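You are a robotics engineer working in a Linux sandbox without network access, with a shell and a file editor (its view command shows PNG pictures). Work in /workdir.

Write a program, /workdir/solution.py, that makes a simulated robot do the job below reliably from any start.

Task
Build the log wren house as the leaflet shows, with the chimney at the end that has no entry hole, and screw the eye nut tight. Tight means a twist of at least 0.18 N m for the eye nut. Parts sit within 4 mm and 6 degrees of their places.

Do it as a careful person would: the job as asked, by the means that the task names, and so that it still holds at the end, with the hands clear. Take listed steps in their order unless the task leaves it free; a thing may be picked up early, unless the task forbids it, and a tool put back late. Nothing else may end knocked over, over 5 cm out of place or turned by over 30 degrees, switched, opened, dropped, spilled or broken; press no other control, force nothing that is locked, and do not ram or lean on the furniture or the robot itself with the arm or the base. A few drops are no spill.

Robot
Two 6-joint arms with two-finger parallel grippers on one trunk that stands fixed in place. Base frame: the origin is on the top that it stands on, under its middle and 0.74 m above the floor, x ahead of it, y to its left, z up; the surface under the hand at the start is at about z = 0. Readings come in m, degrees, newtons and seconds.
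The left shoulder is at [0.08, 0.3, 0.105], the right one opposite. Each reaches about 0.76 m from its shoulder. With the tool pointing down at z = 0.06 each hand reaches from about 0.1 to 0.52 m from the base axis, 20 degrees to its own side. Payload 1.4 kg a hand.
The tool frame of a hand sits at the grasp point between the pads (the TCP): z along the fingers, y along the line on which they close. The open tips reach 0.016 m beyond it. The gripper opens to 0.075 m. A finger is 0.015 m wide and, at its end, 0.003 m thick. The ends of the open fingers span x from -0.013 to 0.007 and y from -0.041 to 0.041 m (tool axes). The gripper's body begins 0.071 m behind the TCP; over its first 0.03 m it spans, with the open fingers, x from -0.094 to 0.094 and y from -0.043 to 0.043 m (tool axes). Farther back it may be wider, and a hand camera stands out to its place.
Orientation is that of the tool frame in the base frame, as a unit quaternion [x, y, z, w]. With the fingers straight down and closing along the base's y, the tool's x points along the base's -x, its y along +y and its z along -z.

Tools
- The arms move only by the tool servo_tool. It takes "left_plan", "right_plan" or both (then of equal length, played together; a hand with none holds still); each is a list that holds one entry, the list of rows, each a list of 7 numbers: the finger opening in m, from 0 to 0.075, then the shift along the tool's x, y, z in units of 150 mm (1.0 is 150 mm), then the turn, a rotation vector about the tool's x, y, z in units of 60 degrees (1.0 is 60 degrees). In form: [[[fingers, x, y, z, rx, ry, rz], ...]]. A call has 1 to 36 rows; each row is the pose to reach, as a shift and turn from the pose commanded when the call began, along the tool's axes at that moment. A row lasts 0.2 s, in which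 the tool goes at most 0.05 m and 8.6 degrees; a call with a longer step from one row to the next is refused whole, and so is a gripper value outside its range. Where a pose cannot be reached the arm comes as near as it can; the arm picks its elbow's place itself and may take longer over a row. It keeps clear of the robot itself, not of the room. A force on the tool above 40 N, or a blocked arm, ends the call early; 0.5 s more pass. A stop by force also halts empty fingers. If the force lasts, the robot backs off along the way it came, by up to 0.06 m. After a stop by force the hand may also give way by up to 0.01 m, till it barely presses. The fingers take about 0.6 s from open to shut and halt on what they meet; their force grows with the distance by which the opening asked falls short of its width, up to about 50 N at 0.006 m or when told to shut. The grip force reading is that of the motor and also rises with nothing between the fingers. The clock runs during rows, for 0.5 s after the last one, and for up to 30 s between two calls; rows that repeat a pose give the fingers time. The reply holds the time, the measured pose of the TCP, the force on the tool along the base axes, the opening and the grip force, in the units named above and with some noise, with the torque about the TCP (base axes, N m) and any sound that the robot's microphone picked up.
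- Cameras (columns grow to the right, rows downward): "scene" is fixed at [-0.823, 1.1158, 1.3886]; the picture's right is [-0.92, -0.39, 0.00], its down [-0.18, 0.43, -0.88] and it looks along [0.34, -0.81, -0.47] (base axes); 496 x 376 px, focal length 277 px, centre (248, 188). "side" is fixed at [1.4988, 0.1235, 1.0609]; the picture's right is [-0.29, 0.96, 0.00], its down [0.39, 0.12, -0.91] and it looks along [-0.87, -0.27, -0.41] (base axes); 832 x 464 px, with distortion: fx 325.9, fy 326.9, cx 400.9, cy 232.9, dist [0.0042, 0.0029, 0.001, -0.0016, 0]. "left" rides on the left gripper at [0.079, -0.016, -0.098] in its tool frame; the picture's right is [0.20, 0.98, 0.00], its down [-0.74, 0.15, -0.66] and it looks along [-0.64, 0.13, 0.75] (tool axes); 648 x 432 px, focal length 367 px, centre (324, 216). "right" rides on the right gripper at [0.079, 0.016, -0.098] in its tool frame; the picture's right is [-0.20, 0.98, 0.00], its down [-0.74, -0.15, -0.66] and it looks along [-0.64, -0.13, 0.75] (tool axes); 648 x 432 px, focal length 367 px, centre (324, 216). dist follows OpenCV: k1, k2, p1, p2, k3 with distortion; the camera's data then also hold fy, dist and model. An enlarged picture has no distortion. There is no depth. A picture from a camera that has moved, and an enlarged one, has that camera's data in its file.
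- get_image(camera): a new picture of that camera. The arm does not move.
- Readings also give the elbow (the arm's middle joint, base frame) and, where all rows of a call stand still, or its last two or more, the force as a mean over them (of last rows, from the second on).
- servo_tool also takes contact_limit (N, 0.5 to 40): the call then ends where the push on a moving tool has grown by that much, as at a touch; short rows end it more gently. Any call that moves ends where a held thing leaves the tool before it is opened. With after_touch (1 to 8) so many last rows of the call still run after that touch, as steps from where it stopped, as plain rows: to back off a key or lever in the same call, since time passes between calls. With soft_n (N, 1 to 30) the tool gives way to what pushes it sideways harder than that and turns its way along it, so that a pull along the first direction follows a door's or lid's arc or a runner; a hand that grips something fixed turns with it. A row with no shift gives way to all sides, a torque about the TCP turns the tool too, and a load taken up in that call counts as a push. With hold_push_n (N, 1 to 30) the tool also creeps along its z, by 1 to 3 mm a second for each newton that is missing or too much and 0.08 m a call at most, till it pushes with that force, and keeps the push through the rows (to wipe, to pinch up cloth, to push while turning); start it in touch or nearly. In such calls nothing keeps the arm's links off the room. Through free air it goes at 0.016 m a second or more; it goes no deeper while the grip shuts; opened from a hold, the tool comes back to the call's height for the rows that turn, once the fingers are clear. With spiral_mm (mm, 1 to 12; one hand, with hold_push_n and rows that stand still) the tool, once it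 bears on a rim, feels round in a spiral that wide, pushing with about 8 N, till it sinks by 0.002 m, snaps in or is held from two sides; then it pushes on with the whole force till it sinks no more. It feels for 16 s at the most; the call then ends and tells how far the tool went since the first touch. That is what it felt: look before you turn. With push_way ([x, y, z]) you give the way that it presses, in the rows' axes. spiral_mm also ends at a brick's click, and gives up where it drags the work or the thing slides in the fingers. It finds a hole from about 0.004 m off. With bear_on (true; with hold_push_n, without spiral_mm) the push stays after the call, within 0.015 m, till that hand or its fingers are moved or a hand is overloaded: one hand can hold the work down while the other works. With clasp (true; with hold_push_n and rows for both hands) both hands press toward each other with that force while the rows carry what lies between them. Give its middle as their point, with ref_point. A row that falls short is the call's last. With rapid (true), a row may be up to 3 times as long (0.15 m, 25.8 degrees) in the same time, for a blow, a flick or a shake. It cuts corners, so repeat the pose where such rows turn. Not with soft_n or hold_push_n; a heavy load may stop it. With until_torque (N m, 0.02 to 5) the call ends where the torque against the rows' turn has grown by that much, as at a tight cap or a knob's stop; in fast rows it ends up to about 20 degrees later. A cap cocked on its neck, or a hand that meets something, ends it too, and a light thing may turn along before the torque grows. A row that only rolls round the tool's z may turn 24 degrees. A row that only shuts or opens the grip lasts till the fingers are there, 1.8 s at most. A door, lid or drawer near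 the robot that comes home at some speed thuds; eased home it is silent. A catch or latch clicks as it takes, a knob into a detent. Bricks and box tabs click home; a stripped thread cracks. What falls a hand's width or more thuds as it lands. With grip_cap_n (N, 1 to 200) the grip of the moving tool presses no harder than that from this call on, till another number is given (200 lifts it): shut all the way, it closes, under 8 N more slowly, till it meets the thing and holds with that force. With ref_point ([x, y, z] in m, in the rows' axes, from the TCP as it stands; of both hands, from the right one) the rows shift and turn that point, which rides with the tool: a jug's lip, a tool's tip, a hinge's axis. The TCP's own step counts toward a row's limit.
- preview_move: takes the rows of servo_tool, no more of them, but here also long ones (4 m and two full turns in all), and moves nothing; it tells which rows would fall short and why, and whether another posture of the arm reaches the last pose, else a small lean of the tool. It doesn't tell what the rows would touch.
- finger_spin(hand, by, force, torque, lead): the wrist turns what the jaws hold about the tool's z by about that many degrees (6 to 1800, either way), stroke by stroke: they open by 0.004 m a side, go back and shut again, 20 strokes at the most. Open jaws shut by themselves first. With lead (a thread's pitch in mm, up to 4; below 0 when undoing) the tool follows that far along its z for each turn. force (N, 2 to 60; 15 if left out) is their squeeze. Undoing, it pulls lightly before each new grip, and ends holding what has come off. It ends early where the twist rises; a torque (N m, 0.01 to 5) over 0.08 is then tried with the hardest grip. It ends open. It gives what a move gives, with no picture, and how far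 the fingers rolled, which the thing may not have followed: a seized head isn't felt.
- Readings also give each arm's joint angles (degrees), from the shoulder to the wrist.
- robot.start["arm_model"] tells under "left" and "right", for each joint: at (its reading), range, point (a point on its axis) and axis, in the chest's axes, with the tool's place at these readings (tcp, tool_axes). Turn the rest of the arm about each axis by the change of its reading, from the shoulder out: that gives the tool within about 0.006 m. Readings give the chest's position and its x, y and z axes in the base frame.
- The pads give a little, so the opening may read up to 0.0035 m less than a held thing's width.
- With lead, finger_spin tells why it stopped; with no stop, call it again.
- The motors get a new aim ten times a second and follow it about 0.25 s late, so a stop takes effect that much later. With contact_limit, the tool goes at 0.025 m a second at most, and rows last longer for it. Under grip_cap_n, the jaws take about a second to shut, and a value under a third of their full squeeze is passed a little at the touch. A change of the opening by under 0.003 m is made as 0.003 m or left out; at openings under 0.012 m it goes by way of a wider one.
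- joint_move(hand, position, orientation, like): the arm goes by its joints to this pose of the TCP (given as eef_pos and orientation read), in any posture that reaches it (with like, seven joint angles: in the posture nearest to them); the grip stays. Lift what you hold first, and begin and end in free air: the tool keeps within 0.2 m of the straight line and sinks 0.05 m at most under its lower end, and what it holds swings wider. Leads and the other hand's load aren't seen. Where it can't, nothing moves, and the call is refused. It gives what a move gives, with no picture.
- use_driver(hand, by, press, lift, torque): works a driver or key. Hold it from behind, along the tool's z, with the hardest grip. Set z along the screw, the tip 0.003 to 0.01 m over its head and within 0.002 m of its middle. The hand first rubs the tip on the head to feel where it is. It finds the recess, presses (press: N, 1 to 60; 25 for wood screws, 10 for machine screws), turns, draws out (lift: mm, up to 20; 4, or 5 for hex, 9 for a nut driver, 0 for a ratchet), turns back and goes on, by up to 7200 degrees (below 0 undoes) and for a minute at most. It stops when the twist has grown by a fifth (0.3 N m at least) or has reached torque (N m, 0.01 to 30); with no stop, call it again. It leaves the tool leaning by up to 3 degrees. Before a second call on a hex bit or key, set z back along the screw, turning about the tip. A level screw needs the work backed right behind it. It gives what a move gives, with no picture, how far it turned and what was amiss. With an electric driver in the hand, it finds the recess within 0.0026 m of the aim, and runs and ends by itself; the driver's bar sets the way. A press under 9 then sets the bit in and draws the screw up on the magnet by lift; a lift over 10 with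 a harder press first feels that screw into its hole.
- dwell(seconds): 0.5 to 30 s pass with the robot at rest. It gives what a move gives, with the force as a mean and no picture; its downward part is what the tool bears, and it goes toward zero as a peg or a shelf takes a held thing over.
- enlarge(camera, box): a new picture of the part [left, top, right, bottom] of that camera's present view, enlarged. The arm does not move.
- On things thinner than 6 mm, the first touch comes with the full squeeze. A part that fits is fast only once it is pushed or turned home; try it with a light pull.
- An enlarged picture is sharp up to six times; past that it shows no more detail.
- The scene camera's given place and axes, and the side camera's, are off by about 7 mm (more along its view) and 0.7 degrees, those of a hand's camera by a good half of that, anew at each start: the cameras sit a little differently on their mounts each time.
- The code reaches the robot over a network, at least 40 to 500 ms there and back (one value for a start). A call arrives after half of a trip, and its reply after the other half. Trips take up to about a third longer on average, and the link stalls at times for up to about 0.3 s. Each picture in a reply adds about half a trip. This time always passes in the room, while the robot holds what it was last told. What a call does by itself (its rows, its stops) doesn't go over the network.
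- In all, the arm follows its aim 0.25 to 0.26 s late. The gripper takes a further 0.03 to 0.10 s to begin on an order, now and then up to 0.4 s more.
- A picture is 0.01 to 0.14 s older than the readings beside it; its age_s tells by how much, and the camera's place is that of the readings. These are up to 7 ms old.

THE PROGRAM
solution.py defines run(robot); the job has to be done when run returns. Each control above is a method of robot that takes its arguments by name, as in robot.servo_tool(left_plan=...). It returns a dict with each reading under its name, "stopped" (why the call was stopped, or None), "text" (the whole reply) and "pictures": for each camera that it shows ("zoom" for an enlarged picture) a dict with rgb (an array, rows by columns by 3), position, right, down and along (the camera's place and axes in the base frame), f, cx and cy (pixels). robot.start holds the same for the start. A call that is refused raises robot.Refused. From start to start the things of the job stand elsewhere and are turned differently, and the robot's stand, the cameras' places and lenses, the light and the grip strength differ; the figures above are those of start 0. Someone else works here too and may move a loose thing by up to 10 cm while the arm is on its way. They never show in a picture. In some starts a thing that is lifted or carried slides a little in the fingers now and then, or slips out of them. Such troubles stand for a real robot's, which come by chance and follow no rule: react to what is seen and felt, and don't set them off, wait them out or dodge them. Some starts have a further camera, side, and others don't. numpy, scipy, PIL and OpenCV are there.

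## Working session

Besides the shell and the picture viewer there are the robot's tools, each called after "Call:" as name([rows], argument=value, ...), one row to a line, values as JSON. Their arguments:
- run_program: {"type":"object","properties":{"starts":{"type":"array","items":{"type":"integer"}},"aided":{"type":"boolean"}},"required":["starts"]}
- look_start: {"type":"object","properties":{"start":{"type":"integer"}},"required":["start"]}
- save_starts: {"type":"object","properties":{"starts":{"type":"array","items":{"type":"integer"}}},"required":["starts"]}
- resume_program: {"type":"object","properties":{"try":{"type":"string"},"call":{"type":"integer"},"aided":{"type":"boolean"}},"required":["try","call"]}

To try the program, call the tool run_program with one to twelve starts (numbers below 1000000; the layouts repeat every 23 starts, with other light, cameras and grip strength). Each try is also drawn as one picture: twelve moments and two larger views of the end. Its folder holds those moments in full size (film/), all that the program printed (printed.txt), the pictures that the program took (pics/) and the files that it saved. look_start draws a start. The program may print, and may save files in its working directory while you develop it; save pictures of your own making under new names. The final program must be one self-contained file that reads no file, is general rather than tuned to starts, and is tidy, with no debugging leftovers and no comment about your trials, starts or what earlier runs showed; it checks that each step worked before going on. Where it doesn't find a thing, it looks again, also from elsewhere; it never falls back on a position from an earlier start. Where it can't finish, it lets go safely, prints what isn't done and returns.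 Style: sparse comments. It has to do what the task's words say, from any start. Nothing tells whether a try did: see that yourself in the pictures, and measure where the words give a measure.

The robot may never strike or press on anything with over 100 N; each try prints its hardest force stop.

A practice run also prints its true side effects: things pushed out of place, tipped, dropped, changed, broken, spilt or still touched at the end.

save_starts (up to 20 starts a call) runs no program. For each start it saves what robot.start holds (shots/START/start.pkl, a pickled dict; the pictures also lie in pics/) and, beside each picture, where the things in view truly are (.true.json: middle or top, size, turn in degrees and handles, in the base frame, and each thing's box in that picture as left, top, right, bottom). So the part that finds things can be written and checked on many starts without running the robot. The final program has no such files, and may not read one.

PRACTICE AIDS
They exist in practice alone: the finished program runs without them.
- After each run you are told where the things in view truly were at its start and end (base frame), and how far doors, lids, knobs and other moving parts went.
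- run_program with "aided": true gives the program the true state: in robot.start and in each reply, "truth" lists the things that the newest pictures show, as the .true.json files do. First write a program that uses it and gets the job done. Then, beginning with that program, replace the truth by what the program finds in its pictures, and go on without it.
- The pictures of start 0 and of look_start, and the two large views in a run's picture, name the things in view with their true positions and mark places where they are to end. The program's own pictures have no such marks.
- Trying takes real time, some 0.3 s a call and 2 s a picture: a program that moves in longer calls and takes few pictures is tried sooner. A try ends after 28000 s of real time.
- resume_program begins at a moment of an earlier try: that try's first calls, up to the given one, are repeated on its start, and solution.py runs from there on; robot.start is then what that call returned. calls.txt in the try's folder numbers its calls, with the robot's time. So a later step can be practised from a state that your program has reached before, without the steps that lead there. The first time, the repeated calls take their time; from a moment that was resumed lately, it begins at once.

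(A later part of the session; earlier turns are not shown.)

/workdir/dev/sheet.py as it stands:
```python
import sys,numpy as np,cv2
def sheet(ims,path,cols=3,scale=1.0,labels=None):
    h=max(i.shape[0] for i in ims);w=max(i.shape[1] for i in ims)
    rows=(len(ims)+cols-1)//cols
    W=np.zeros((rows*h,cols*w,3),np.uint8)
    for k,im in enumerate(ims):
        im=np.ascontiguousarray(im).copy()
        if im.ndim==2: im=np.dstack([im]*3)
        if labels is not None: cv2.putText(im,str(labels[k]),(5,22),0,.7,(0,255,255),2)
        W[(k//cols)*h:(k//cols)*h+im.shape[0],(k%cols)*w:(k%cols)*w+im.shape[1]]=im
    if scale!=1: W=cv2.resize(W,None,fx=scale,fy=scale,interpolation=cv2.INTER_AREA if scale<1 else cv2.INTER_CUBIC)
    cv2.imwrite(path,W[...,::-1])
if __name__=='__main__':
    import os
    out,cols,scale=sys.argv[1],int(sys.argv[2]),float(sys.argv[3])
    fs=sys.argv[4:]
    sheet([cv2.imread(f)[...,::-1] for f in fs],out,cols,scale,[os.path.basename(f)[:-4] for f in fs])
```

Call:
run_program(starts=[44,186,188,189,190,192,194,197,201,203])

```text
start 44: the program ran to its end; ended at 1706 s after 867 calls; force stops 0; side effects: none; picture: runs/054_start44/film.png
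truly, at the start (base frame, m): notched log middle [0.162, 0.105, 0.011], turned -128.0 degrees; notched log middle [0.264, 0.172, 0.011], turned -98.0 degrees; notched log middle [0.318, 0.161, 0.011], turned -95.0 degrees; notched log middle [0.368, 0.17, 0.011], turned -92.0 degrees; notched log middle [0.169, -0.233, 0.011], turned -77.0 degrees; notched log middle [0.436, 0.218, 0.011], turned -89.0 degrees; notched log middle [0.491, 0.197, 0.011], turned -89.0 degrees; notched log middle [0.267, -0.228, 0.011], turned -105.0 degrees; notched log middle [0.536, -0.267, 0.011], turned 20.0 degrees; notched log middle [0.333, -0.226, 0.011], turned -88.0 degrees; notched log middle [0.381, -0.207, 0.011], turned -87.0 degrees; notched log middle [0.43, -0.223, 0.011], turned -90.0 degrees; entry gable middle [0.535, 0.166, 0.035], turned 93.0 degrees; plain gable middle [0.527, -0.083, 0.035], turned 112.0 degrees; roof board middle [0.315, 0.333, 0.011], turned -87.0 degrees; roof board middle [0.336, -0.383, 0.011], turned -94.0 degrees
truly, at the end (base frame, m): notched log middle [0.389, -0.027, 0.05], turned -92.0 degrees; notched log middle [0.336, 0.03, 0.039], turned -1.0 degrees; notched log middle [0.336, 0.03, 0.062], turned -2.0 degrees; notched log middle [0.279, -0.024, 0.05], turned -91.0 degrees; notched log middle [0.334, -0.079, 0.085], turned 179.0 degrees; notched log middle [0.39, -0.026, 0.073], turned -91.0 degrees; notched log middle [0.336, 0.031, 0.084], turned 179.0 degrees; notched log middle [0.279, -0.023, 0.027], turned -91.0 degrees; notched log middle [0.28, -0.023, 0.073], turned 88.0 degrees; notched log middle [0.389, -0.026, 0.027], turned -91.0 degrees; notched log middle [0.332, -0.08, 0.039], turned 178.0 degrees;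 notched log middle [0.333, -0.08, 0.062], turned 178.0 degrees; entry gable middle [0.28, -0.023, 0.119], turned 89.0 degrees; plain gable middle [0.391, -0.024, 0.119], turned 89.0 degrees; roof board middle [0.336, 0.032, 0.128], turned -90.0 degrees; roof board middle [0.335, -0.079, 0.128], turned -91.0 degrees
The house is built and the eye nut is tight.

start 186: the program ran to its end; ended at 1764 s after 931 calls; force stops 2, the hardest at 40 N; side effects: none; picture: runs/054_start186/film.png
truly, at the start (base frame, m): notched log middle [0.163, 0.134, 0.011], turned 90.0 degrees; notched log middle [0.207, 0.133, 0.011], turned -86.0 degrees; notched log middle [0.28, 0.175, 0.011], turned -109.0 degrees; notched log middle [0.353, 0.168, 0.011], turned -89.0 degrees; notched log middle [0.099, -0.14, 0.011], turned -20.0 degrees; notched log middle [0.419, 0.16, 0.011], turned -96.0 degrees; notched log middle [0.516, 0.02, 0.011], turned 96.0 degrees; notched log middle [0.207, -0.283, 0.011], turned 81.0 degrees; notched log middle [0.494, -0.161, 0.011], turned -101.0 degrees; notched log middle [0.308, -0.215, 0.011], turned -90.0 degrees; notched log middle [0.374, -0.207, 0.011], turned -94.0 degrees; notched log middle [0.421, -0.223, 0.011], turned -88.0 degrees; entry gable middle [0.528, 0.283, 0.035], turned 64.0 degrees; plain gable middle [0.588, 0.103, 0.035], turned 78.0 degrees; roof board middle [0.373, 0.326, 0.011], turned -90.0 degrees; roof board middle [0.385, -0.387, 0.011], turned -86.0 degrees
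truly, at the end (base frame, m): notched log middle [0.28, -0.023, 0.05], turned 89.0 degrees; notched log middle [0.28, -0.023, 0.027], turned -92.0 degrees; notched log middle [0.336, 0.031, 0.039], turned -1.0 degrees; notched log middle [0.39, -0.025, 0.05], turned -91.0 degrees; notched log middle [0.334, -0.079, 0.039], turned 179.0 degrees; notched log middle [0.337, 0.032, 0.062], turned 179.0 degrees; notched log middle [0.337, 0.032, 0.085], turned 178.0 degrees; notched log middle [0.334, -0.078, 0.062], turned -1.0 degrees; notched log middle [0.334, -0.078, 0.084], turned 179.0 degrees; notched log middle [0.281, -0.021, 0.073], turned -91.0 degrees; notched log middle [0.39, -0.026, 0.027], turned -92.0 degrees; notched log middle [0.391, -0.024, 0.073], turned -91.0 degrees; entry gable middle [0.28, -0.022, 0.119], turned -92.0 degrees; plain gable middle [0.39, -0.025, 0.119], turned 88.0 degrees; roof board middle [0.336, 0.032, 0.128], turned -91.0 degrees; roof board middle [0.334, -0.079, 0.128], turned -92.0 degrees
The house is built and the eye nut is tight.

start 188: the program ran to its end; ended at 1644 s after 829 calls; force stops 0; side effects: none; picture: runs/054_start188/film.png
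truly, at the start (base frame, m): notched log middle [0.107, 0.134, 0.011], turned -110.0 degrees; notched log middle [0.259, 0.187, 0.011], turned -73.0 degrees; notched log middle [0.33, 0.18, 0.011], turned -84.0 degrees; notched log middle [0.386, 0.176, 0.011], turned -94.0 degrees; notched log middle [0.148, -0.169, 0.011], turned -74.0 degrees; notched log middle [0.441, 0.192, 0.011], turned -94.0 degrees; notched log middle [0.528, 0.234, 0.011], turned -89.0 degrees; notched log middle [0.245, -0.234, 0.011], turned -64.0 degrees; notched log middle [0.505, -0.22, 0.011], turned 96.0 degrees; notched log middle [0.32, -0.226, 0.011], turned -93.0 degrees; notched log middle [0.37, -0.23, 0.011], turned -96.0 degrees; notched log middle [0.438, -0.217, 0.011], turned -94.0 degrees; entry gable middle [0.611, 0.298, 0.035], turned -78.0 degrees; plain gable middle [0.505, -0.005, 0.035], turned -77.0 degrees; roof board middle [0.22, 0.341, 0.011], turned 89.0 degrees; roof board middle [0.301, -0.387, 0.011], turned -85.0 degrees
truly, at the end (base frame, m): notched log middle [0.281, -0.024, 0.073], turned -91.0 degrees; notched log middle [0.338, 0.029, 0.062], turned -1.0 degrees; notched log middle [0.337, 0.029, 0.039], turned -1.0 degrees; notched log middle [0.336, 0.03, 0.085], turned -1.0 degrees; notched log middle [0.28, -0.024, 0.027], turned -91.0 degrees; notched log middle [0.391, -0.027, 0.073], turned -91.0 degrees; notched log middle [0.335, -0.079, 0.084], turned -1.0 degrees; notched log middle [0.39, -0.027, 0.027], turned -91.0 degrees; notched log middle [0.335, -0.081, 0.061], turned 178.0 degrees; notched log middle [0.333, -0.081, 0.039], turned -1.0 degrees; notched log middle [0.281, -0.025, 0.05], turned -91.0 degrees; notched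 log middle [0.391, -0.028, 0.05], turned -91.0 degrees; entry gable middle [0.28, -0.024, 0.119], turned -90.0 degrees; plain gable middle [0.39, -0.025, 0.119], turned -91.0 degrees; roof board middle [0.337, 0.031, 0.128], turned 90.0 degrees; roof board middle [0.335, -0.08, 0.127], turned -91.0 degrees
The house is built and the eye nut is tight.

start 189: the program ran to its end; ended at 1723 s after 805 calls; force stops 0; side effects: none; picture: runs/054_start189/film.png
truly, at the start (base frame, m): notched log middle [0.124, 0.108, 0.011], turned 11.0 degrees; notched log middle [0.253, 0.114, 0.011], turned -83.0 degrees; notched log middle [0.32, 0.123, 0.011], turned -90.0 degrees; notched log middle [0.372, 0.111, 0.011], turned -96.0 degrees; notched log middle [0.194, -0.229, 0.011], turned 80.0 degrees; notched log middle [0.43, 0.121, 0.011], turned -91.0 degrees; notched log middle [0.471, 0.112, 0.011], turned -90.0 degrees; notched log middle [0.262, -0.295, 0.011], turned -97.0 degrees; notched log middle [0.476, -0.27, 0.011], turned -97.0 degrees; notched log middle [0.322, -0.257, 0.011], turned -98.0 degrees; notched log middle [0.388, -0.292, 0.011], turned -91.0 degrees; notched log middle [0.43, -0.273, 0.011], turned -90.0 degrees; entry gable middle [0.607, 0.232, 0.035], turned -50.0 degrees; plain gable middle [0.5, -0.089, 0.035], turned 98.0 degrees; roof board middle [0.298, 0.285, 0.011], turned -86.0 degrees; roof board middle [0.318, -0.447, 0.011], turned -89.0 degrees
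truly, at the end (base frame, m): notched log middle [0.28, -0.074, 0.027], turned 88.0 degrees; notched log middle [0.338, -0.02, 0.062], turned -1.0 degrees; notched log middle [0.282, -0.074, 0.073], turned -91.0 degrees; notched log middle [0.392, -0.076, 0.073], turned -91.0 degrees; notched log middle [0.389, -0.077, 0.027], turned 88.0 degrees; notched log middle [0.338, -0.019, 0.085], turned -1.0 degrees; notched log middle [0.336, -0.129, 0.084], turned -1.0 degrees; notched log middle [0.333, -0.13, 0.039], turned -1.0 degrees; notched log middle [0.335, -0.13, 0.062], turned -1.0 degrees; notched log middle [0.281, -0.074, 0.05], turned -92.0 degrees; notched log middle [0.337, -0.02, 0.039], turned -1.0 degrees; notched log middle [0.391, -0.076, 0.05], turned -92.0 degrees; entry gable middle [0.281, -0.073, 0.119], turned -91.0 degrees; plain gable middle [0.391, -0.075, 0.119], turned 89.0 degrees; roof board middle [0.338, -0.018, 0.128], turned -91.0 degrees; roof board middle [0.335, -0.129, 0.127], turned -91.0 degrees
The house is built and the eye nut is tight.

start 190: the program ran to its end; ended at 1839 s after 863 calls; force stops 0; side effects: none; picture: runs/054_start190/film.png
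truly, at the start (base frame, m): notched log middle [0.114, 0.121, 0.011], turned 178.0 degrees; notched log middle [0.261, 0.168, 0.011], turned -70.0 degrees; notched log middle [0.33, 0.158, 0.011], turned -89.0 degrees; notched log middle [0.384, 0.169, 0.011], turned -89.0 degrees; notched log middle [0.135, -0.198, 0.011], turned -94.0 degrees; notched log middle [0.433, 0.159, 0.011], turned -87.0 degrees; notched log middle [0.487, 0.15, 0.011], turned -88.0 degrees; notched log middle [0.213, -0.204, 0.011], turned -92.0 degrees; notched log middle [0.582, -0.264, 0.011], turned 144.0 degrees; notched log middle [0.329, -0.207, 0.011], turned -88.0 degrees; notched log middle [0.378, -0.219, 0.011], turned -84.0 degrees; notched log middle [0.478, -0.226, 0.011], turned -86.0 degrees; entry gable middle [0.53, 0.056, 0.035], turned 88.0 degrees; plain gable middle [0.481, -0.026, 0.035], turned -86.0 degrees; roof board middle [0.386, 0.323, 0.011], turned -89.0 degrees; roof board middle [0.317, -0.378, 0.011], turned -91.0 degrees
truly, at the end (base frame, m): notched log middle [0.28, -0.023, 0.027], turned 88.0 degrees; notched log middle [0.337, 0.029, 0.039], turned -2.0 degrees; notched log middle [0.339, 0.029, 0.062], turned -2.0 degrees; notched log middle [0.282, -0.024, 0.073], turned -92.0 degrees; notched log middle [0.338, 0.03, 0.084], turned -2.0 degrees; notched log middle [0.391, -0.028, 0.05], turned -92.0 degrees; notched log middle [0.392, -0.028, 0.073], turned -92.0 degrees; notched log middle [0.39, -0.028, 0.027], turned -92.0 degrees; notched log middle [0.334, -0.08, 0.085], turned 178.0 degrees; notched log middle [0.334, -0.081, 0.039], turned 178.0 degrees; notched log middle [0.281, -0.024, 0.05], turned -92.0 degrees; notched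 log middle [0.335, -0.081, 0.062], turned 178.0 degrees; entry gable middle [0.281, -0.022, 0.119], turned 88.0 degrees; plain gable middle [0.391, -0.026, 0.119], turned -92.0 degrees; roof board middle [0.338, 0.032, 0.128], turned -92.0 degrees; roof board middle [0.334, -0.079, 0.128], turned -92.0 degrees
The house is built and the eye nut is tight.

start 192: the program ran to its end; ended at 1555 s after 822 calls; force stops 0; side effects: none; picture: runs/054_start192/film.png
truly, at the start (base frame, m): notched log middle [0.199, 0.213, 0.011], turned 117.0 degrees; notched log middle [0.283, 0.223, 0.011], turned -87.0 degrees; notched log middle [0.34, 0.213, 0.011], turned -87.0 degrees; notched log middle [0.385, 0.236, 0.011], turned -90.0 degrees; notched log middle [0.179, -0.159, 0.011], turned 128.0 degrees; notched log middle [0.432, 0.238, 0.011], turned -89.0 degrees; notched log middle [0.528, 0.197, 0.011], turned -91.0 degrees; notched log middle [0.28, -0.171, 0.011], turned -82.0 degrees; notched log middle [0.497, -0.205, 0.011], turned -113.0 degrees; notched log middle [0.33, -0.169, 0.011], turned -91.0 degrees; notched log middle [0.382, -0.168, 0.011], turned -84.0 degrees; notched log middle [0.43, -0.173, 0.011], turned -90.0 degrees; entry gable middle [0.586, 0.368, 0.035], turned 98.0 degrees; plain gable middle [0.515, 0.031, 0.035], turned -48.0 degrees; roof board middle [0.275, 0.387, 0.011], turned -90.0 degrees; roof board middle [0.295, -0.321, 0.011], turned -90.0 degrees
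truly, at the end (base frame, m): notched log middle [0.389, 0.024, 0.027], turned 88.0 degrees; notched log middle [0.279, 0.027, 0.027], turned -92.0 degrees; notched log middle [0.336, 0.081, 0.039], turned -2.0 degrees; notched log middle [0.279, 0.028, 0.05], turned -92.0 degrees; notched log middle [0.281, 0.027, 0.073], turned -92.0 degrees; notched log middle [0.337, 0.08, 0.062], turned 178.0 degrees; notched log middle [0.391, 0.023, 0.073], turned -92.0 degrees; notched log middle [0.389, 0.024, 0.05], turned -92.0 degrees; notched log middle [0.337, 0.08, 0.085], turned 179.0 degrees; notched log middle [0.333, -0.029, 0.062], turned 178.0 degrees; notched log middle [0.332, -0.029, 0.039], turned 178.0 degrees; notched log middle [0.335, -0.03, 0.084], turned 179.0 degrees; entry gable middle [0.281, 0.027, 0.119], turned -91.0 degrees; plain gable middle [0.391, 0.025, 0.119], turned -91.0 degrees; roof board middle [0.337, 0.082, 0.128], turned -91.0 degrees; roof board middle [0.335, -0.029, 0.127], turned -91.0 degrees
The house is built and the eye nut is tight.

start 194: the program ran to its end; ended at 1709 s after 933 calls; force stops 0; side effects: none; picture: runs/054_start194/film.png
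truly, at the start (base frame, m): notched log middle [0.131, 0.151, 0.011], turned -86.0 degrees; notched log middle [0.204, 0.159, 0.011], turned -75.0 degrees; notched log middle [0.311, 0.166, 0.011], turned -67.0 degrees; notched log middle [0.38, 0.169, 0.011], turned -90.0 degrees; notched log middle [0.167, -0.234, 0.011], turned -106.0 degrees; notched log middle [0.428, 0.21, 0.011], turned -85.0 degrees; notched log middle [0.483, 0.176, 0.011], turned -85.0 degrees; notched log middle [0.273, -0.21, 0.011], turned -95.0 degrees; notched log middle [0.541, -0.242, 0.011], turned 86.0 degrees; notched log middle [0.33, -0.207, 0.011], turned -91.0 degrees; notched log middle [0.372, -0.221, 0.011], turned -89.0 degrees; notched log middle [0.447, -0.234, 0.011], turned -108.0 degrees; entry gable middle [0.61, 0.254, 0.035], turned 169.0 degrees; plain gable middle [0.496, -0.053, 0.035], turned -84.0 degrees; roof board middle [0.269, 0.34, 0.011], turned -93.0 degrees; roof board middle [0.268, -0.391, 0.011], turned -88.0 degrees
truly, at the end (base frame, m): notched log middle [0.389, -0.027, 0.073], turned -92.0 degrees; notched log middle [0.279, -0.023, 0.027], turned -92.0 degrees; notched log middle [0.335, 0.03, 0.039], turned -2.0 degrees; notched log middle [0.28, -0.023, 0.073], turned -92.0 degrees; notched log middle [0.337, 0.031, 0.084], turned 178.0 degrees; notched log middle [0.336, 0.03, 0.062], turned -2.0 degrees; notched log middle [0.389, -0.027, 0.05], turned 88.0 degrees; notched log middle [0.389, -0.027, 0.027], turned -92.0 degrees; notched log middle [0.332, -0.079, 0.084], turned 178.0 degrees; notched log middle [0.332, -0.08, 0.039], turned 178.0 degrees; notched log middle [0.333, -0.08, 0.062], turned 178.0 degrees; notched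 log middle [0.279, -0.023, 0.05], turned -92.0 degrees; entry gable middle [0.279, -0.022, 0.119], turned 88.0 degrees; plain gable middle [0.389, -0.026, 0.119], turned -92.0 degrees; roof board middle [0.336, 0.032, 0.127], turned -92.0 degrees; roof board middle [0.333, -0.079, 0.128], turned -92.0 degrees
The house is built and the eye nut is tight.

start 197: the program ran to its end; ended at 1787 s after 806 calls; force stops 0; side effects: none; picture: runs/054_start197/film.png
truly, at the start (base frame, m): notched log middle [0.174, 0.175, 0.011], turned -102.0 degrees; notched log middle [0.283, 0.212, 0.011], turned -93.0 degrees; notched log middle [0.334, 0.206, 0.011], turned -95.0 degrees; notched log middle [0.38, 0.219, 0.011], turned -90.0 degrees; notched log middle [0.106, -0.106, 0.011], turned 111.0 degrees; notched log middle [0.433, 0.249, 0.011], turned 93.0 degrees; notched log middle [0.513, 0.198, 0.011], turned -94.0 degrees; notched log middle [0.213, -0.106, 0.011], turned -83.0 degrees; notched log middle [0.49, -0.205, 0.011], turned -94.0 degrees; notched log middle [0.329, -0.162, 0.011], turned -87.0 degrees; notched log middle [0.382, -0.197, 0.011], turned -95.0 degrees; notched log middle [0.439, -0.182, 0.011], turned -84.0 degrees; entry gable middle [0.632, 0.353, 0.035], turned -41.0 degrees; plain gable middle [0.547, 0.008, 0.035], turned 83.0 degrees; roof board middle [0.239, 0.371, 0.011], turned -89.0 degrees; roof board middle [0.254, -0.337, 0.011], turned -93.0 degrees
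truly, at the end (base frame, m): notched log middle [0.389, 0.025, 0.027], turned -91.0 degrees; notched log middle [0.279, 0.027, 0.027], turned -91.0 degrees; notched log middle [0.336, 0.081, 0.062], turned -1.0 degrees; notched log middle [0.336, 0.081, 0.039], turned -1.0 degrees; notched log middle [0.39, 0.026, 0.05], turned 89.0 degrees; notched log middle [0.28, 0.028, 0.05], turned -91.0 degrees; notched log middle [0.337, 0.081, 0.085], turned 179.0 degrees; notched log middle [0.333, -0.028, 0.039], turned 179.0 degrees; notched log middle [0.39, 0.025, 0.073], turned -91.0 degrees; notched log middle [0.334, -0.028, 0.062], turned 179.0 degrees; notched log middle [0.28, 0.027, 0.073], turned -91.0 degrees; notched log middle [0.334, -0.029, 0.084], turned 179.0 degrees; entry gable middle [0.28, 0.028, 0.119], turned -91.0 degrees; plain gable middle [0.39, 0.025, 0.119], turned 89.0 degrees; roof board middle [0.336, 0.082, 0.128], turned -91.0 degrees; roof board middle [0.334, -0.029, 0.128], turned -91.0 degrees
The house is built and the eye nut is tight.

start 201: the program ran to its end; ended at 1707 s after 836 calls; force stops 0; side effects: none; picture: runs/054_start201/film.png
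truly, at the start (base frame, m): notched log middle [0.133, 0.18, 0.011], turned -93.0 degrees; notched log middle [0.221, 0.19, 0.011], turned -76.0 degrees; notched log middle [0.281, 0.173, 0.011], turned -87.0 degrees; notched log middle [0.329, 0.158, 0.011], turned -86.0 degrees; notched log middle [0.074, -0.123, 0.011], turned 39.0 degrees; notched log middle [0.386, 0.169, 0.011], turned -93.0 degrees; notched log middle [0.461, 0.17, 0.011], turned -73.0 degrees; notched log middle [0.209, -0.214, 0.011], turned -87.0 degrees; notched log middle [0.46, -0.192, 0.011], turned -85.0 degrees; notched log middle [0.284, -0.215, 0.011], turned -92.0 degrees; notched log middle [0.336, -0.223, 0.011], turned -85.0 degrees; notched log middle [0.398, -0.241, 0.011], turned -81.0 degrees; entry gable middle [0.568, 0.26, 0.035], turned 65.0 degrees; plain gable middle [0.471, -0.005, 0.035], turned -91.0 degrees; roof board middle [0.381, 0.335, 0.011], turned -82.0 degrees; roof board middle [0.261, -0.374, 0.011], turned -89.0 degrees
truly, at the end (base frame, m): notched log middle [0.342, -0.026, 0.073], turned -92.0 degrees; notched log middle [0.287, 0.029, 0.039], turned -1.0 degrees; notched log middle [0.288, 0.029, 0.062], turned -2.0 degrees; notched log middle [0.287, 0.031, 0.085], turned -1.0 degrees; notched log middle [0.23, -0.024, 0.027], turned 89.0 degrees; notched log middle [0.232, -0.023, 0.073], turned -92.0 degrees; notched log middle [0.285, -0.079, 0.084], turned -2.0 degrees; notched log middle [0.34, -0.027, 0.027], turned -91.0 degrees; notched log middle [0.286, -0.081, 0.061], turned 178.0 degrees; notched log middle [0.231, -0.025, 0.05], turned -91.0 degrees; notched log middle [0.284, -0.081, 0.039], turned -1.0 degrees; notched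 log middle [0.341, -0.028, 0.05], turned -91.0 degrees; entry gable middle [0.231, -0.022, 0.119], turned -91.0 degrees; plain gable middle [0.34, -0.025, 0.119], turned -91.0 degrees; roof board middle [0.286, 0.032, 0.128], turned -91.0 degrees; roof board middle [0.284, -0.079, 0.127], turned -91.0 degrees
The house is built and the eye nut is tight.

start 203: the program ran to its end; ended at 1675 s after 805 calls; force stops 0; side effects: none; picture: runs/054_start203/film.png
truly, at the start (base frame, m): notched log middle [0.162, 0.171, 0.011], turned -77.0 degrees; notched log middle [0.224, 0.178, 0.011], turned -86.0 degrees; notched log middle [0.307, 0.18, 0.011], turned -76.0 degrees; notched log middle [0.368, 0.169, 0.011], turned -91.0 degrees; notched log middle [0.174, -0.171, 0.011], turned -53.0 degrees; notched log middle [0.418, 0.225, 0.011], turned -81.0 degrees; notched log middle [0.486, 0.074, 0.011], turned -93.0 degrees; notched log middle [0.275, -0.214, 0.011], turned -91.0 degrees; notched log middle [0.474, -0.192, 0.011], turned -89.0 degrees; notched log middle [0.33, -0.219, 0.011], turned -91.0 degrees; notched log middle [0.38, -0.22, 0.011], turned -89.0 degrees; notched log middle [0.428, -0.21, 0.011], turned -85.0 degrees; entry gable middle [0.618, 0.288, 0.035], turned -176.0 degrees; plain gable middle [0.526, -0.222, 0.035], turned -91.0 degrees; roof board middle [0.272, 0.344, 0.011], turned -88.0 degrees; roof board middle [0.25, -0.39, 0.011], turned 101.0 degrees
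truly, at the end (base frame, m): notched log middle [0.39, -0.025, 0.073], turned -91.0 degrees; notched log middle [0.279, -0.023, 0.027], turned -91.0 degrees; notched log middle [0.336, 0.03, 0.039], turned -1.0 degrees; notched log middle [0.28, -0.023, 0.05], turned -91.0 degrees; notched log middle [0.389, -0.025, 0.05], turned 89.0 degrees; notched log middle [0.336, 0.03, 0.062], turned -1.0 degrees; notched log middle [0.336, 0.031, 0.084], turned -1.0 degrees; notched log middle [0.389, -0.026, 0.027], turned -91.0 degrees; notched log middle [0.334, -0.079, 0.084], turned 179.0 degrees; notched log middle [0.334, -0.079, 0.062], turned 179.0 degrees; notched log middle [0.334, -0.079, 0.039], turned 179.0 degrees; notched log middle [0.28, -0.024, 0.073], turned -91.0 degrees; entry gable middle [0.28, -0.022, 0.119], turned 89.0 degrees; plain gable middle [0.39, -0.025, 0.119], turned -91.0 degrees; roof board middle [0.335, 0.032, 0.128], turned -91.0 degrees; roof board middle [0.333, -0.079, 0.128], turned 89.0 degrees
The house is built and the eye nut is tight.
```

```bash
cd /workdir && cat dev/ends.py && python dev/ends.py 054; ls runs/054_start186/film; cat runs/054_start186/printed.txt; grep -v -E "servo_tool$|get_image$|enlarge$|joint_move$|dwell$" runs/054_start186/calls.txt | head
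```

```text
from lib import *
ims=[];lab=[]
for d in sorted(glob.glob(f'/workdir/runs/{sys.argv[1]}*')):
    P=sorted(glob.glob(d+'/pics/*.png'),key=lambda f:int(os.path.basename(f).split('_')[0]))
    for f in [P[int(k)] for k in sys.argv[2:]] or P[-1:]:
        ims.append(cv2.resize(cv2.imread(f)[...,::-1],(648,432)).copy());lab.append(d.split('start')[-1]+' '+os.path.basename(f))
sheet(ims,'/workdir/v/a.png',4,.75,lab)
00_0s.png
01_41s.png
02_128s.png
03_190s.png
04_274s.png
05_428s.png
06_603s.png
07_922s.png
08_1079s.png
09_1263s.png
10_1558s.png
11_1764s.png
The house is built and the eye nut is tight.
```

View /workdir/v/a.png

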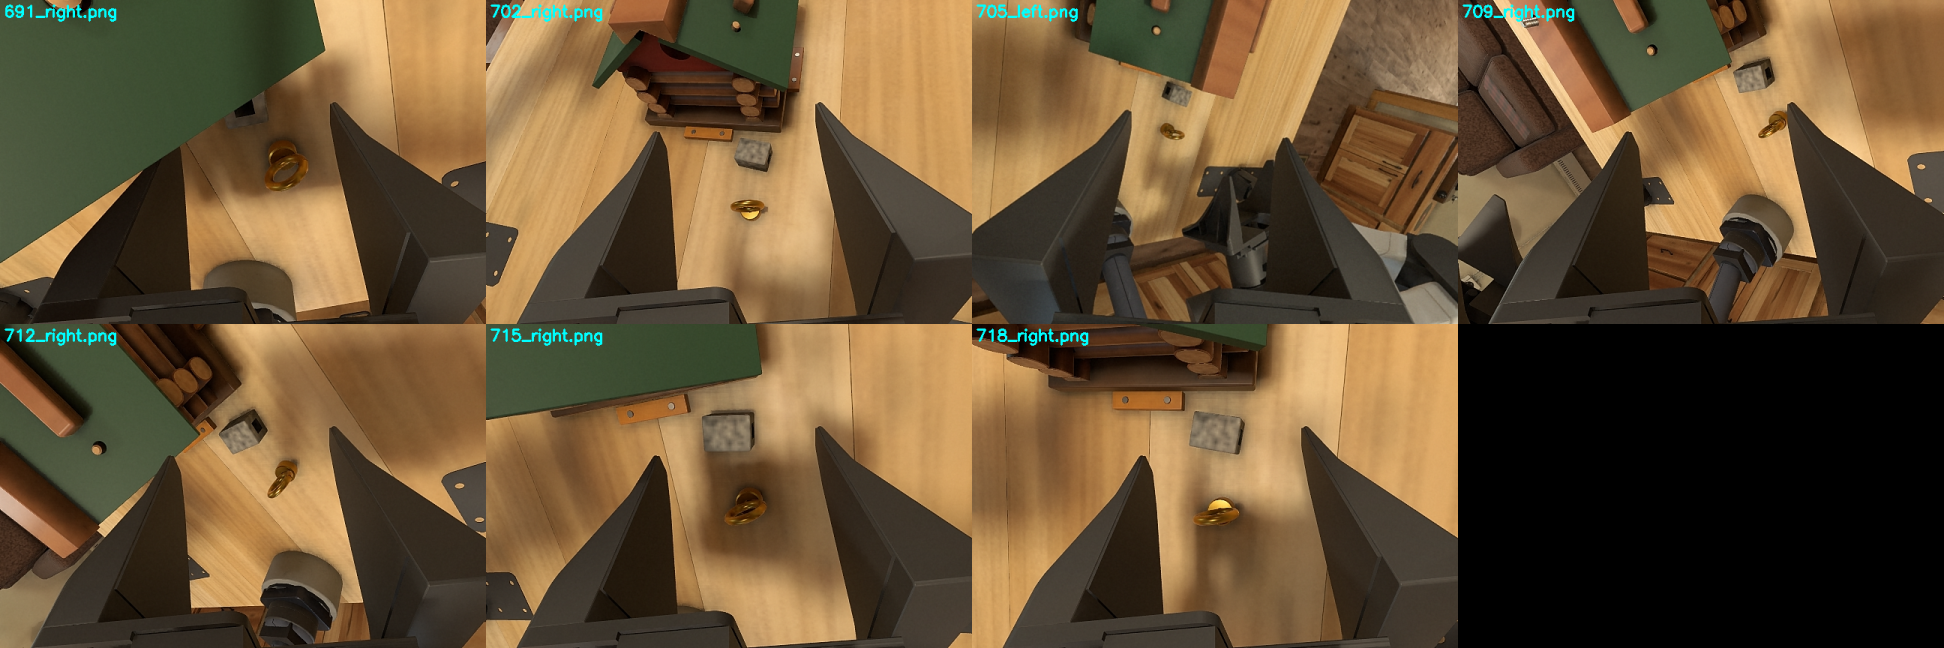

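```bash
cd /workdir && cat > dev/t75.py <<'E'
import glob,sys,os,re
for d in sorted(glob.glob(f'/workdir/runs/{sys.argv[1]}*')):
    C=[l.split() for l in open(d+'/calls.txt')];s=''.join(dict(servo_tool='s',joint_move='J',get_image='i',enlarge='e',dwell='d')[c[3]] for c in C)
    P=sorted(int(os.path.basename(f).split('_')[0]) for f in glob.glob(d+'/pics/*.png'))
    shots=[k for k,ch in enumerate(s) if ch in 'ie'];P=P[len(P)-len(shots):];num=dict(zip(shots,P))
    print(d.split('start')[-1],len(s),len(P),len(shots))
    if len(sys.argv)>2 and d.endswith(sys.argv[2]):
        for a in range(0,len(s),100):print(a+1,s[a:a+100])
    for m in re.finditer(r'(Js+i){3,}',s):
        a=m.start()
        if a>50:
            prev=max(k for k in shots if k<a)
            print('   calls',a+1,m.end(),'t',C[a][1],'n',m.group().count('i'),'before',s[a-14:a],'prev pic',num[prev])
E
python dev/t75.py 054 186
```

```text
186 931 295 295
1 JsiJsiJsiJssiJsiJssiJsiJsiJsiJsiJsiJssiJsiJssiJsiJsiJsiJsiJsiJsiJsiJssisssssiJsJsiessiessieJsJsissss
101 siJsJssiessiessieJsJsisssssiJsiisssiJssisssssiJsJssiessiessieJsisssssiJsJsJssiessiesiessieJsisssssiJ
201 sJsJssiessiesiessiesiessieJssisssssiJsJsiessiesiessieJsssisssssiJsJsiessssiesiessssiesiessiesiesiess
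301 ieJsisssssiJsJsJssiesssiesiessiesiesiessieJssisssssiJsJsJsiesssiessieJssisssssiJsiessiessieJssisssss
401 iJsiesssiesiesiessieJsisssssiJsiisssiJssisssssiJsJsJssiessiesiessieJssisssssiJsJsJsiessssiesiessssie
501 siesiesiessieJssisssssiJsJsiessiesiesiesiessieJssisssssiJsJsiesssssiesiesssiesiesiesiessieJsisssssiJ
601 sJssiesssiesieJsiJsiJsiesssssiesJsiessssiesiesiesiessieJssisssssiJsiisssiJssisssssiJsJsJsiesssiessie
701 JssisssssiJsJsiesssssiessssiessieJsisssssiJsJsJssiessssiessieJssiJsiJsiJsJssessssssissssssissssssiss
801 ssssissssssissssssissssssissssssissssssissssssissssssissssssissssssisJsJssessssssssssseJsJssesssssss
901 ssdsdsseJssiJssiJsiJssiJsJsJsJs
   calls 615 623 t 1098.3 n 3 before sJssiesssiesie prev pic 665
   calls 762 771 t 1372.5 n 3 before ssiessssiessie prev pic 816
   calls 909 923 t 1715.8 n 4 before ssssssssdsdsse prev pic 967
188 829 257 257
   calls 660 669 t 1252.7 n 3 before Jsiessssiessie prev pic 713
   calls 808 821 t 1601.3 n 4 before ssssdsdsdsdsse prev pic 866
189 805 237 237
   calls 784 797 t 1677.4 n 4 before ssssssssdsdsse prev pic 844
190 862 253 253
   calls 108 117 t 264.3 n 3 before ssiessieJsJsis prev pic 132
   calls 229 245 t 546.3 n 5 before ieJsJsisssssss prev pic 259
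   calls 841 854 t 1786.9 n 4 before sessssdsdsdsse prev pic 901
192 822 241 241
   calls 658 668 t 1177.5 n 3 before ssiessssiessie prev pic 709
   calls 801 814 t 1513.3 n 4 before ssssssdsdsdsse prev pic 857
194 933 294 294
   calls 228 236 t 438.7 n 3 before essiessieJsiss prev pic 258
   calls 912 925 t 1664.6 n 4 before ssssssssdsdsse prev pic 968
197 806 237 237
   calls 173 185 t 367.7 n 4 before iesiessieJsiss prev pic 204
   calls 461 470 t 987.3 n 3 before Jssiesssiessie prev pic 512
   calls 784 798 t 1729.8 n 4 before JsJssessssdsse prev pic 846
201 836 248 248
   calls 815 828 t 1655.3 n 4 before sessssdsdsdsse prev pic 873
203 805 247 247
   calls 784 797 t 1627.2 n 4 before ssesssssdsdsse prev pic 841
44 867 268 268
   calls 402 414 t 757.6 n 4 before esiesiesiessie prev pic 443
   calls 651 660 t 1203.5 n 3 before Jssiesssiessie prev pic 701
   calls 847 859 t 1658.4 n 4 before ssssssdsdsdsse prev pic 903
```

View /workdir/runs/054_start186/film.png

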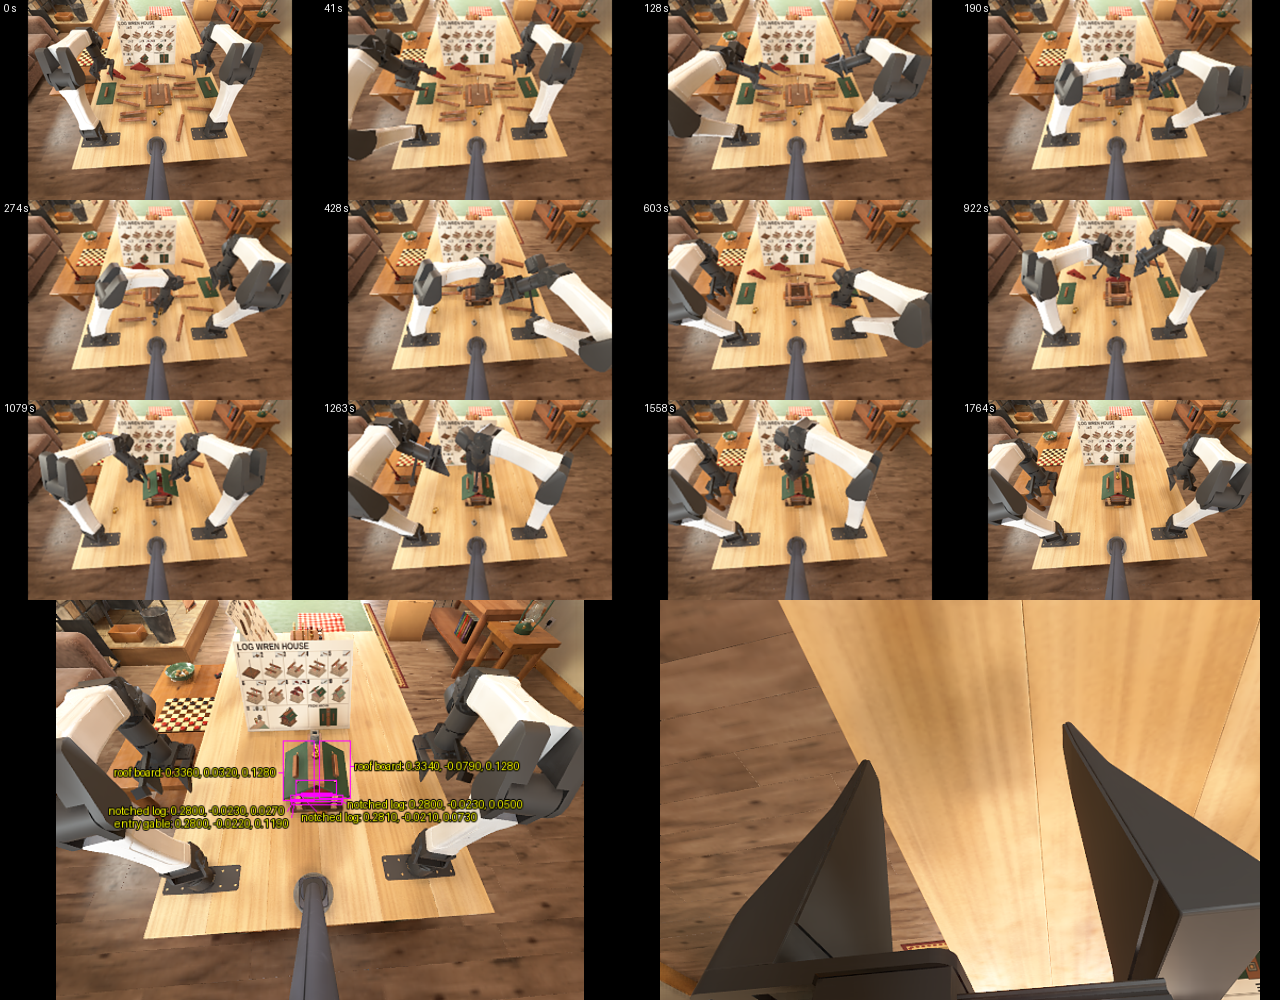

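```bash
cd /workdir && cat > dev/t76.py <<'E'
from lib import *
ims=[];lab=[]
for spec in sys.argv[1:]:
    run,a,n=spec.split(':');d=glob.glob(f'/workdir/runs/054_start{run}')[0]
    P=sorted(glob.glob(d+'/pics/*.png'),key=lambda f:int(os.path.basename(f).split('_')[0]))
    for f in [f for f in P if int(os.path.basename(f).split('_')[0])>=int(a)][:int(n)]:
        ims.append(cv2.resize(cv2.imread(f)[...,::-1],(648,432)).copy());lab.append(run+' '+os.path.basename(f))
sheet(ims,'/workdir/v/a.png',5,.6,lab)
E
python dev/t76.py 190:132:5 190:259:5 194:258:5 197:204:5 197:511:5 44:442:5
```

```text
(no output)
```

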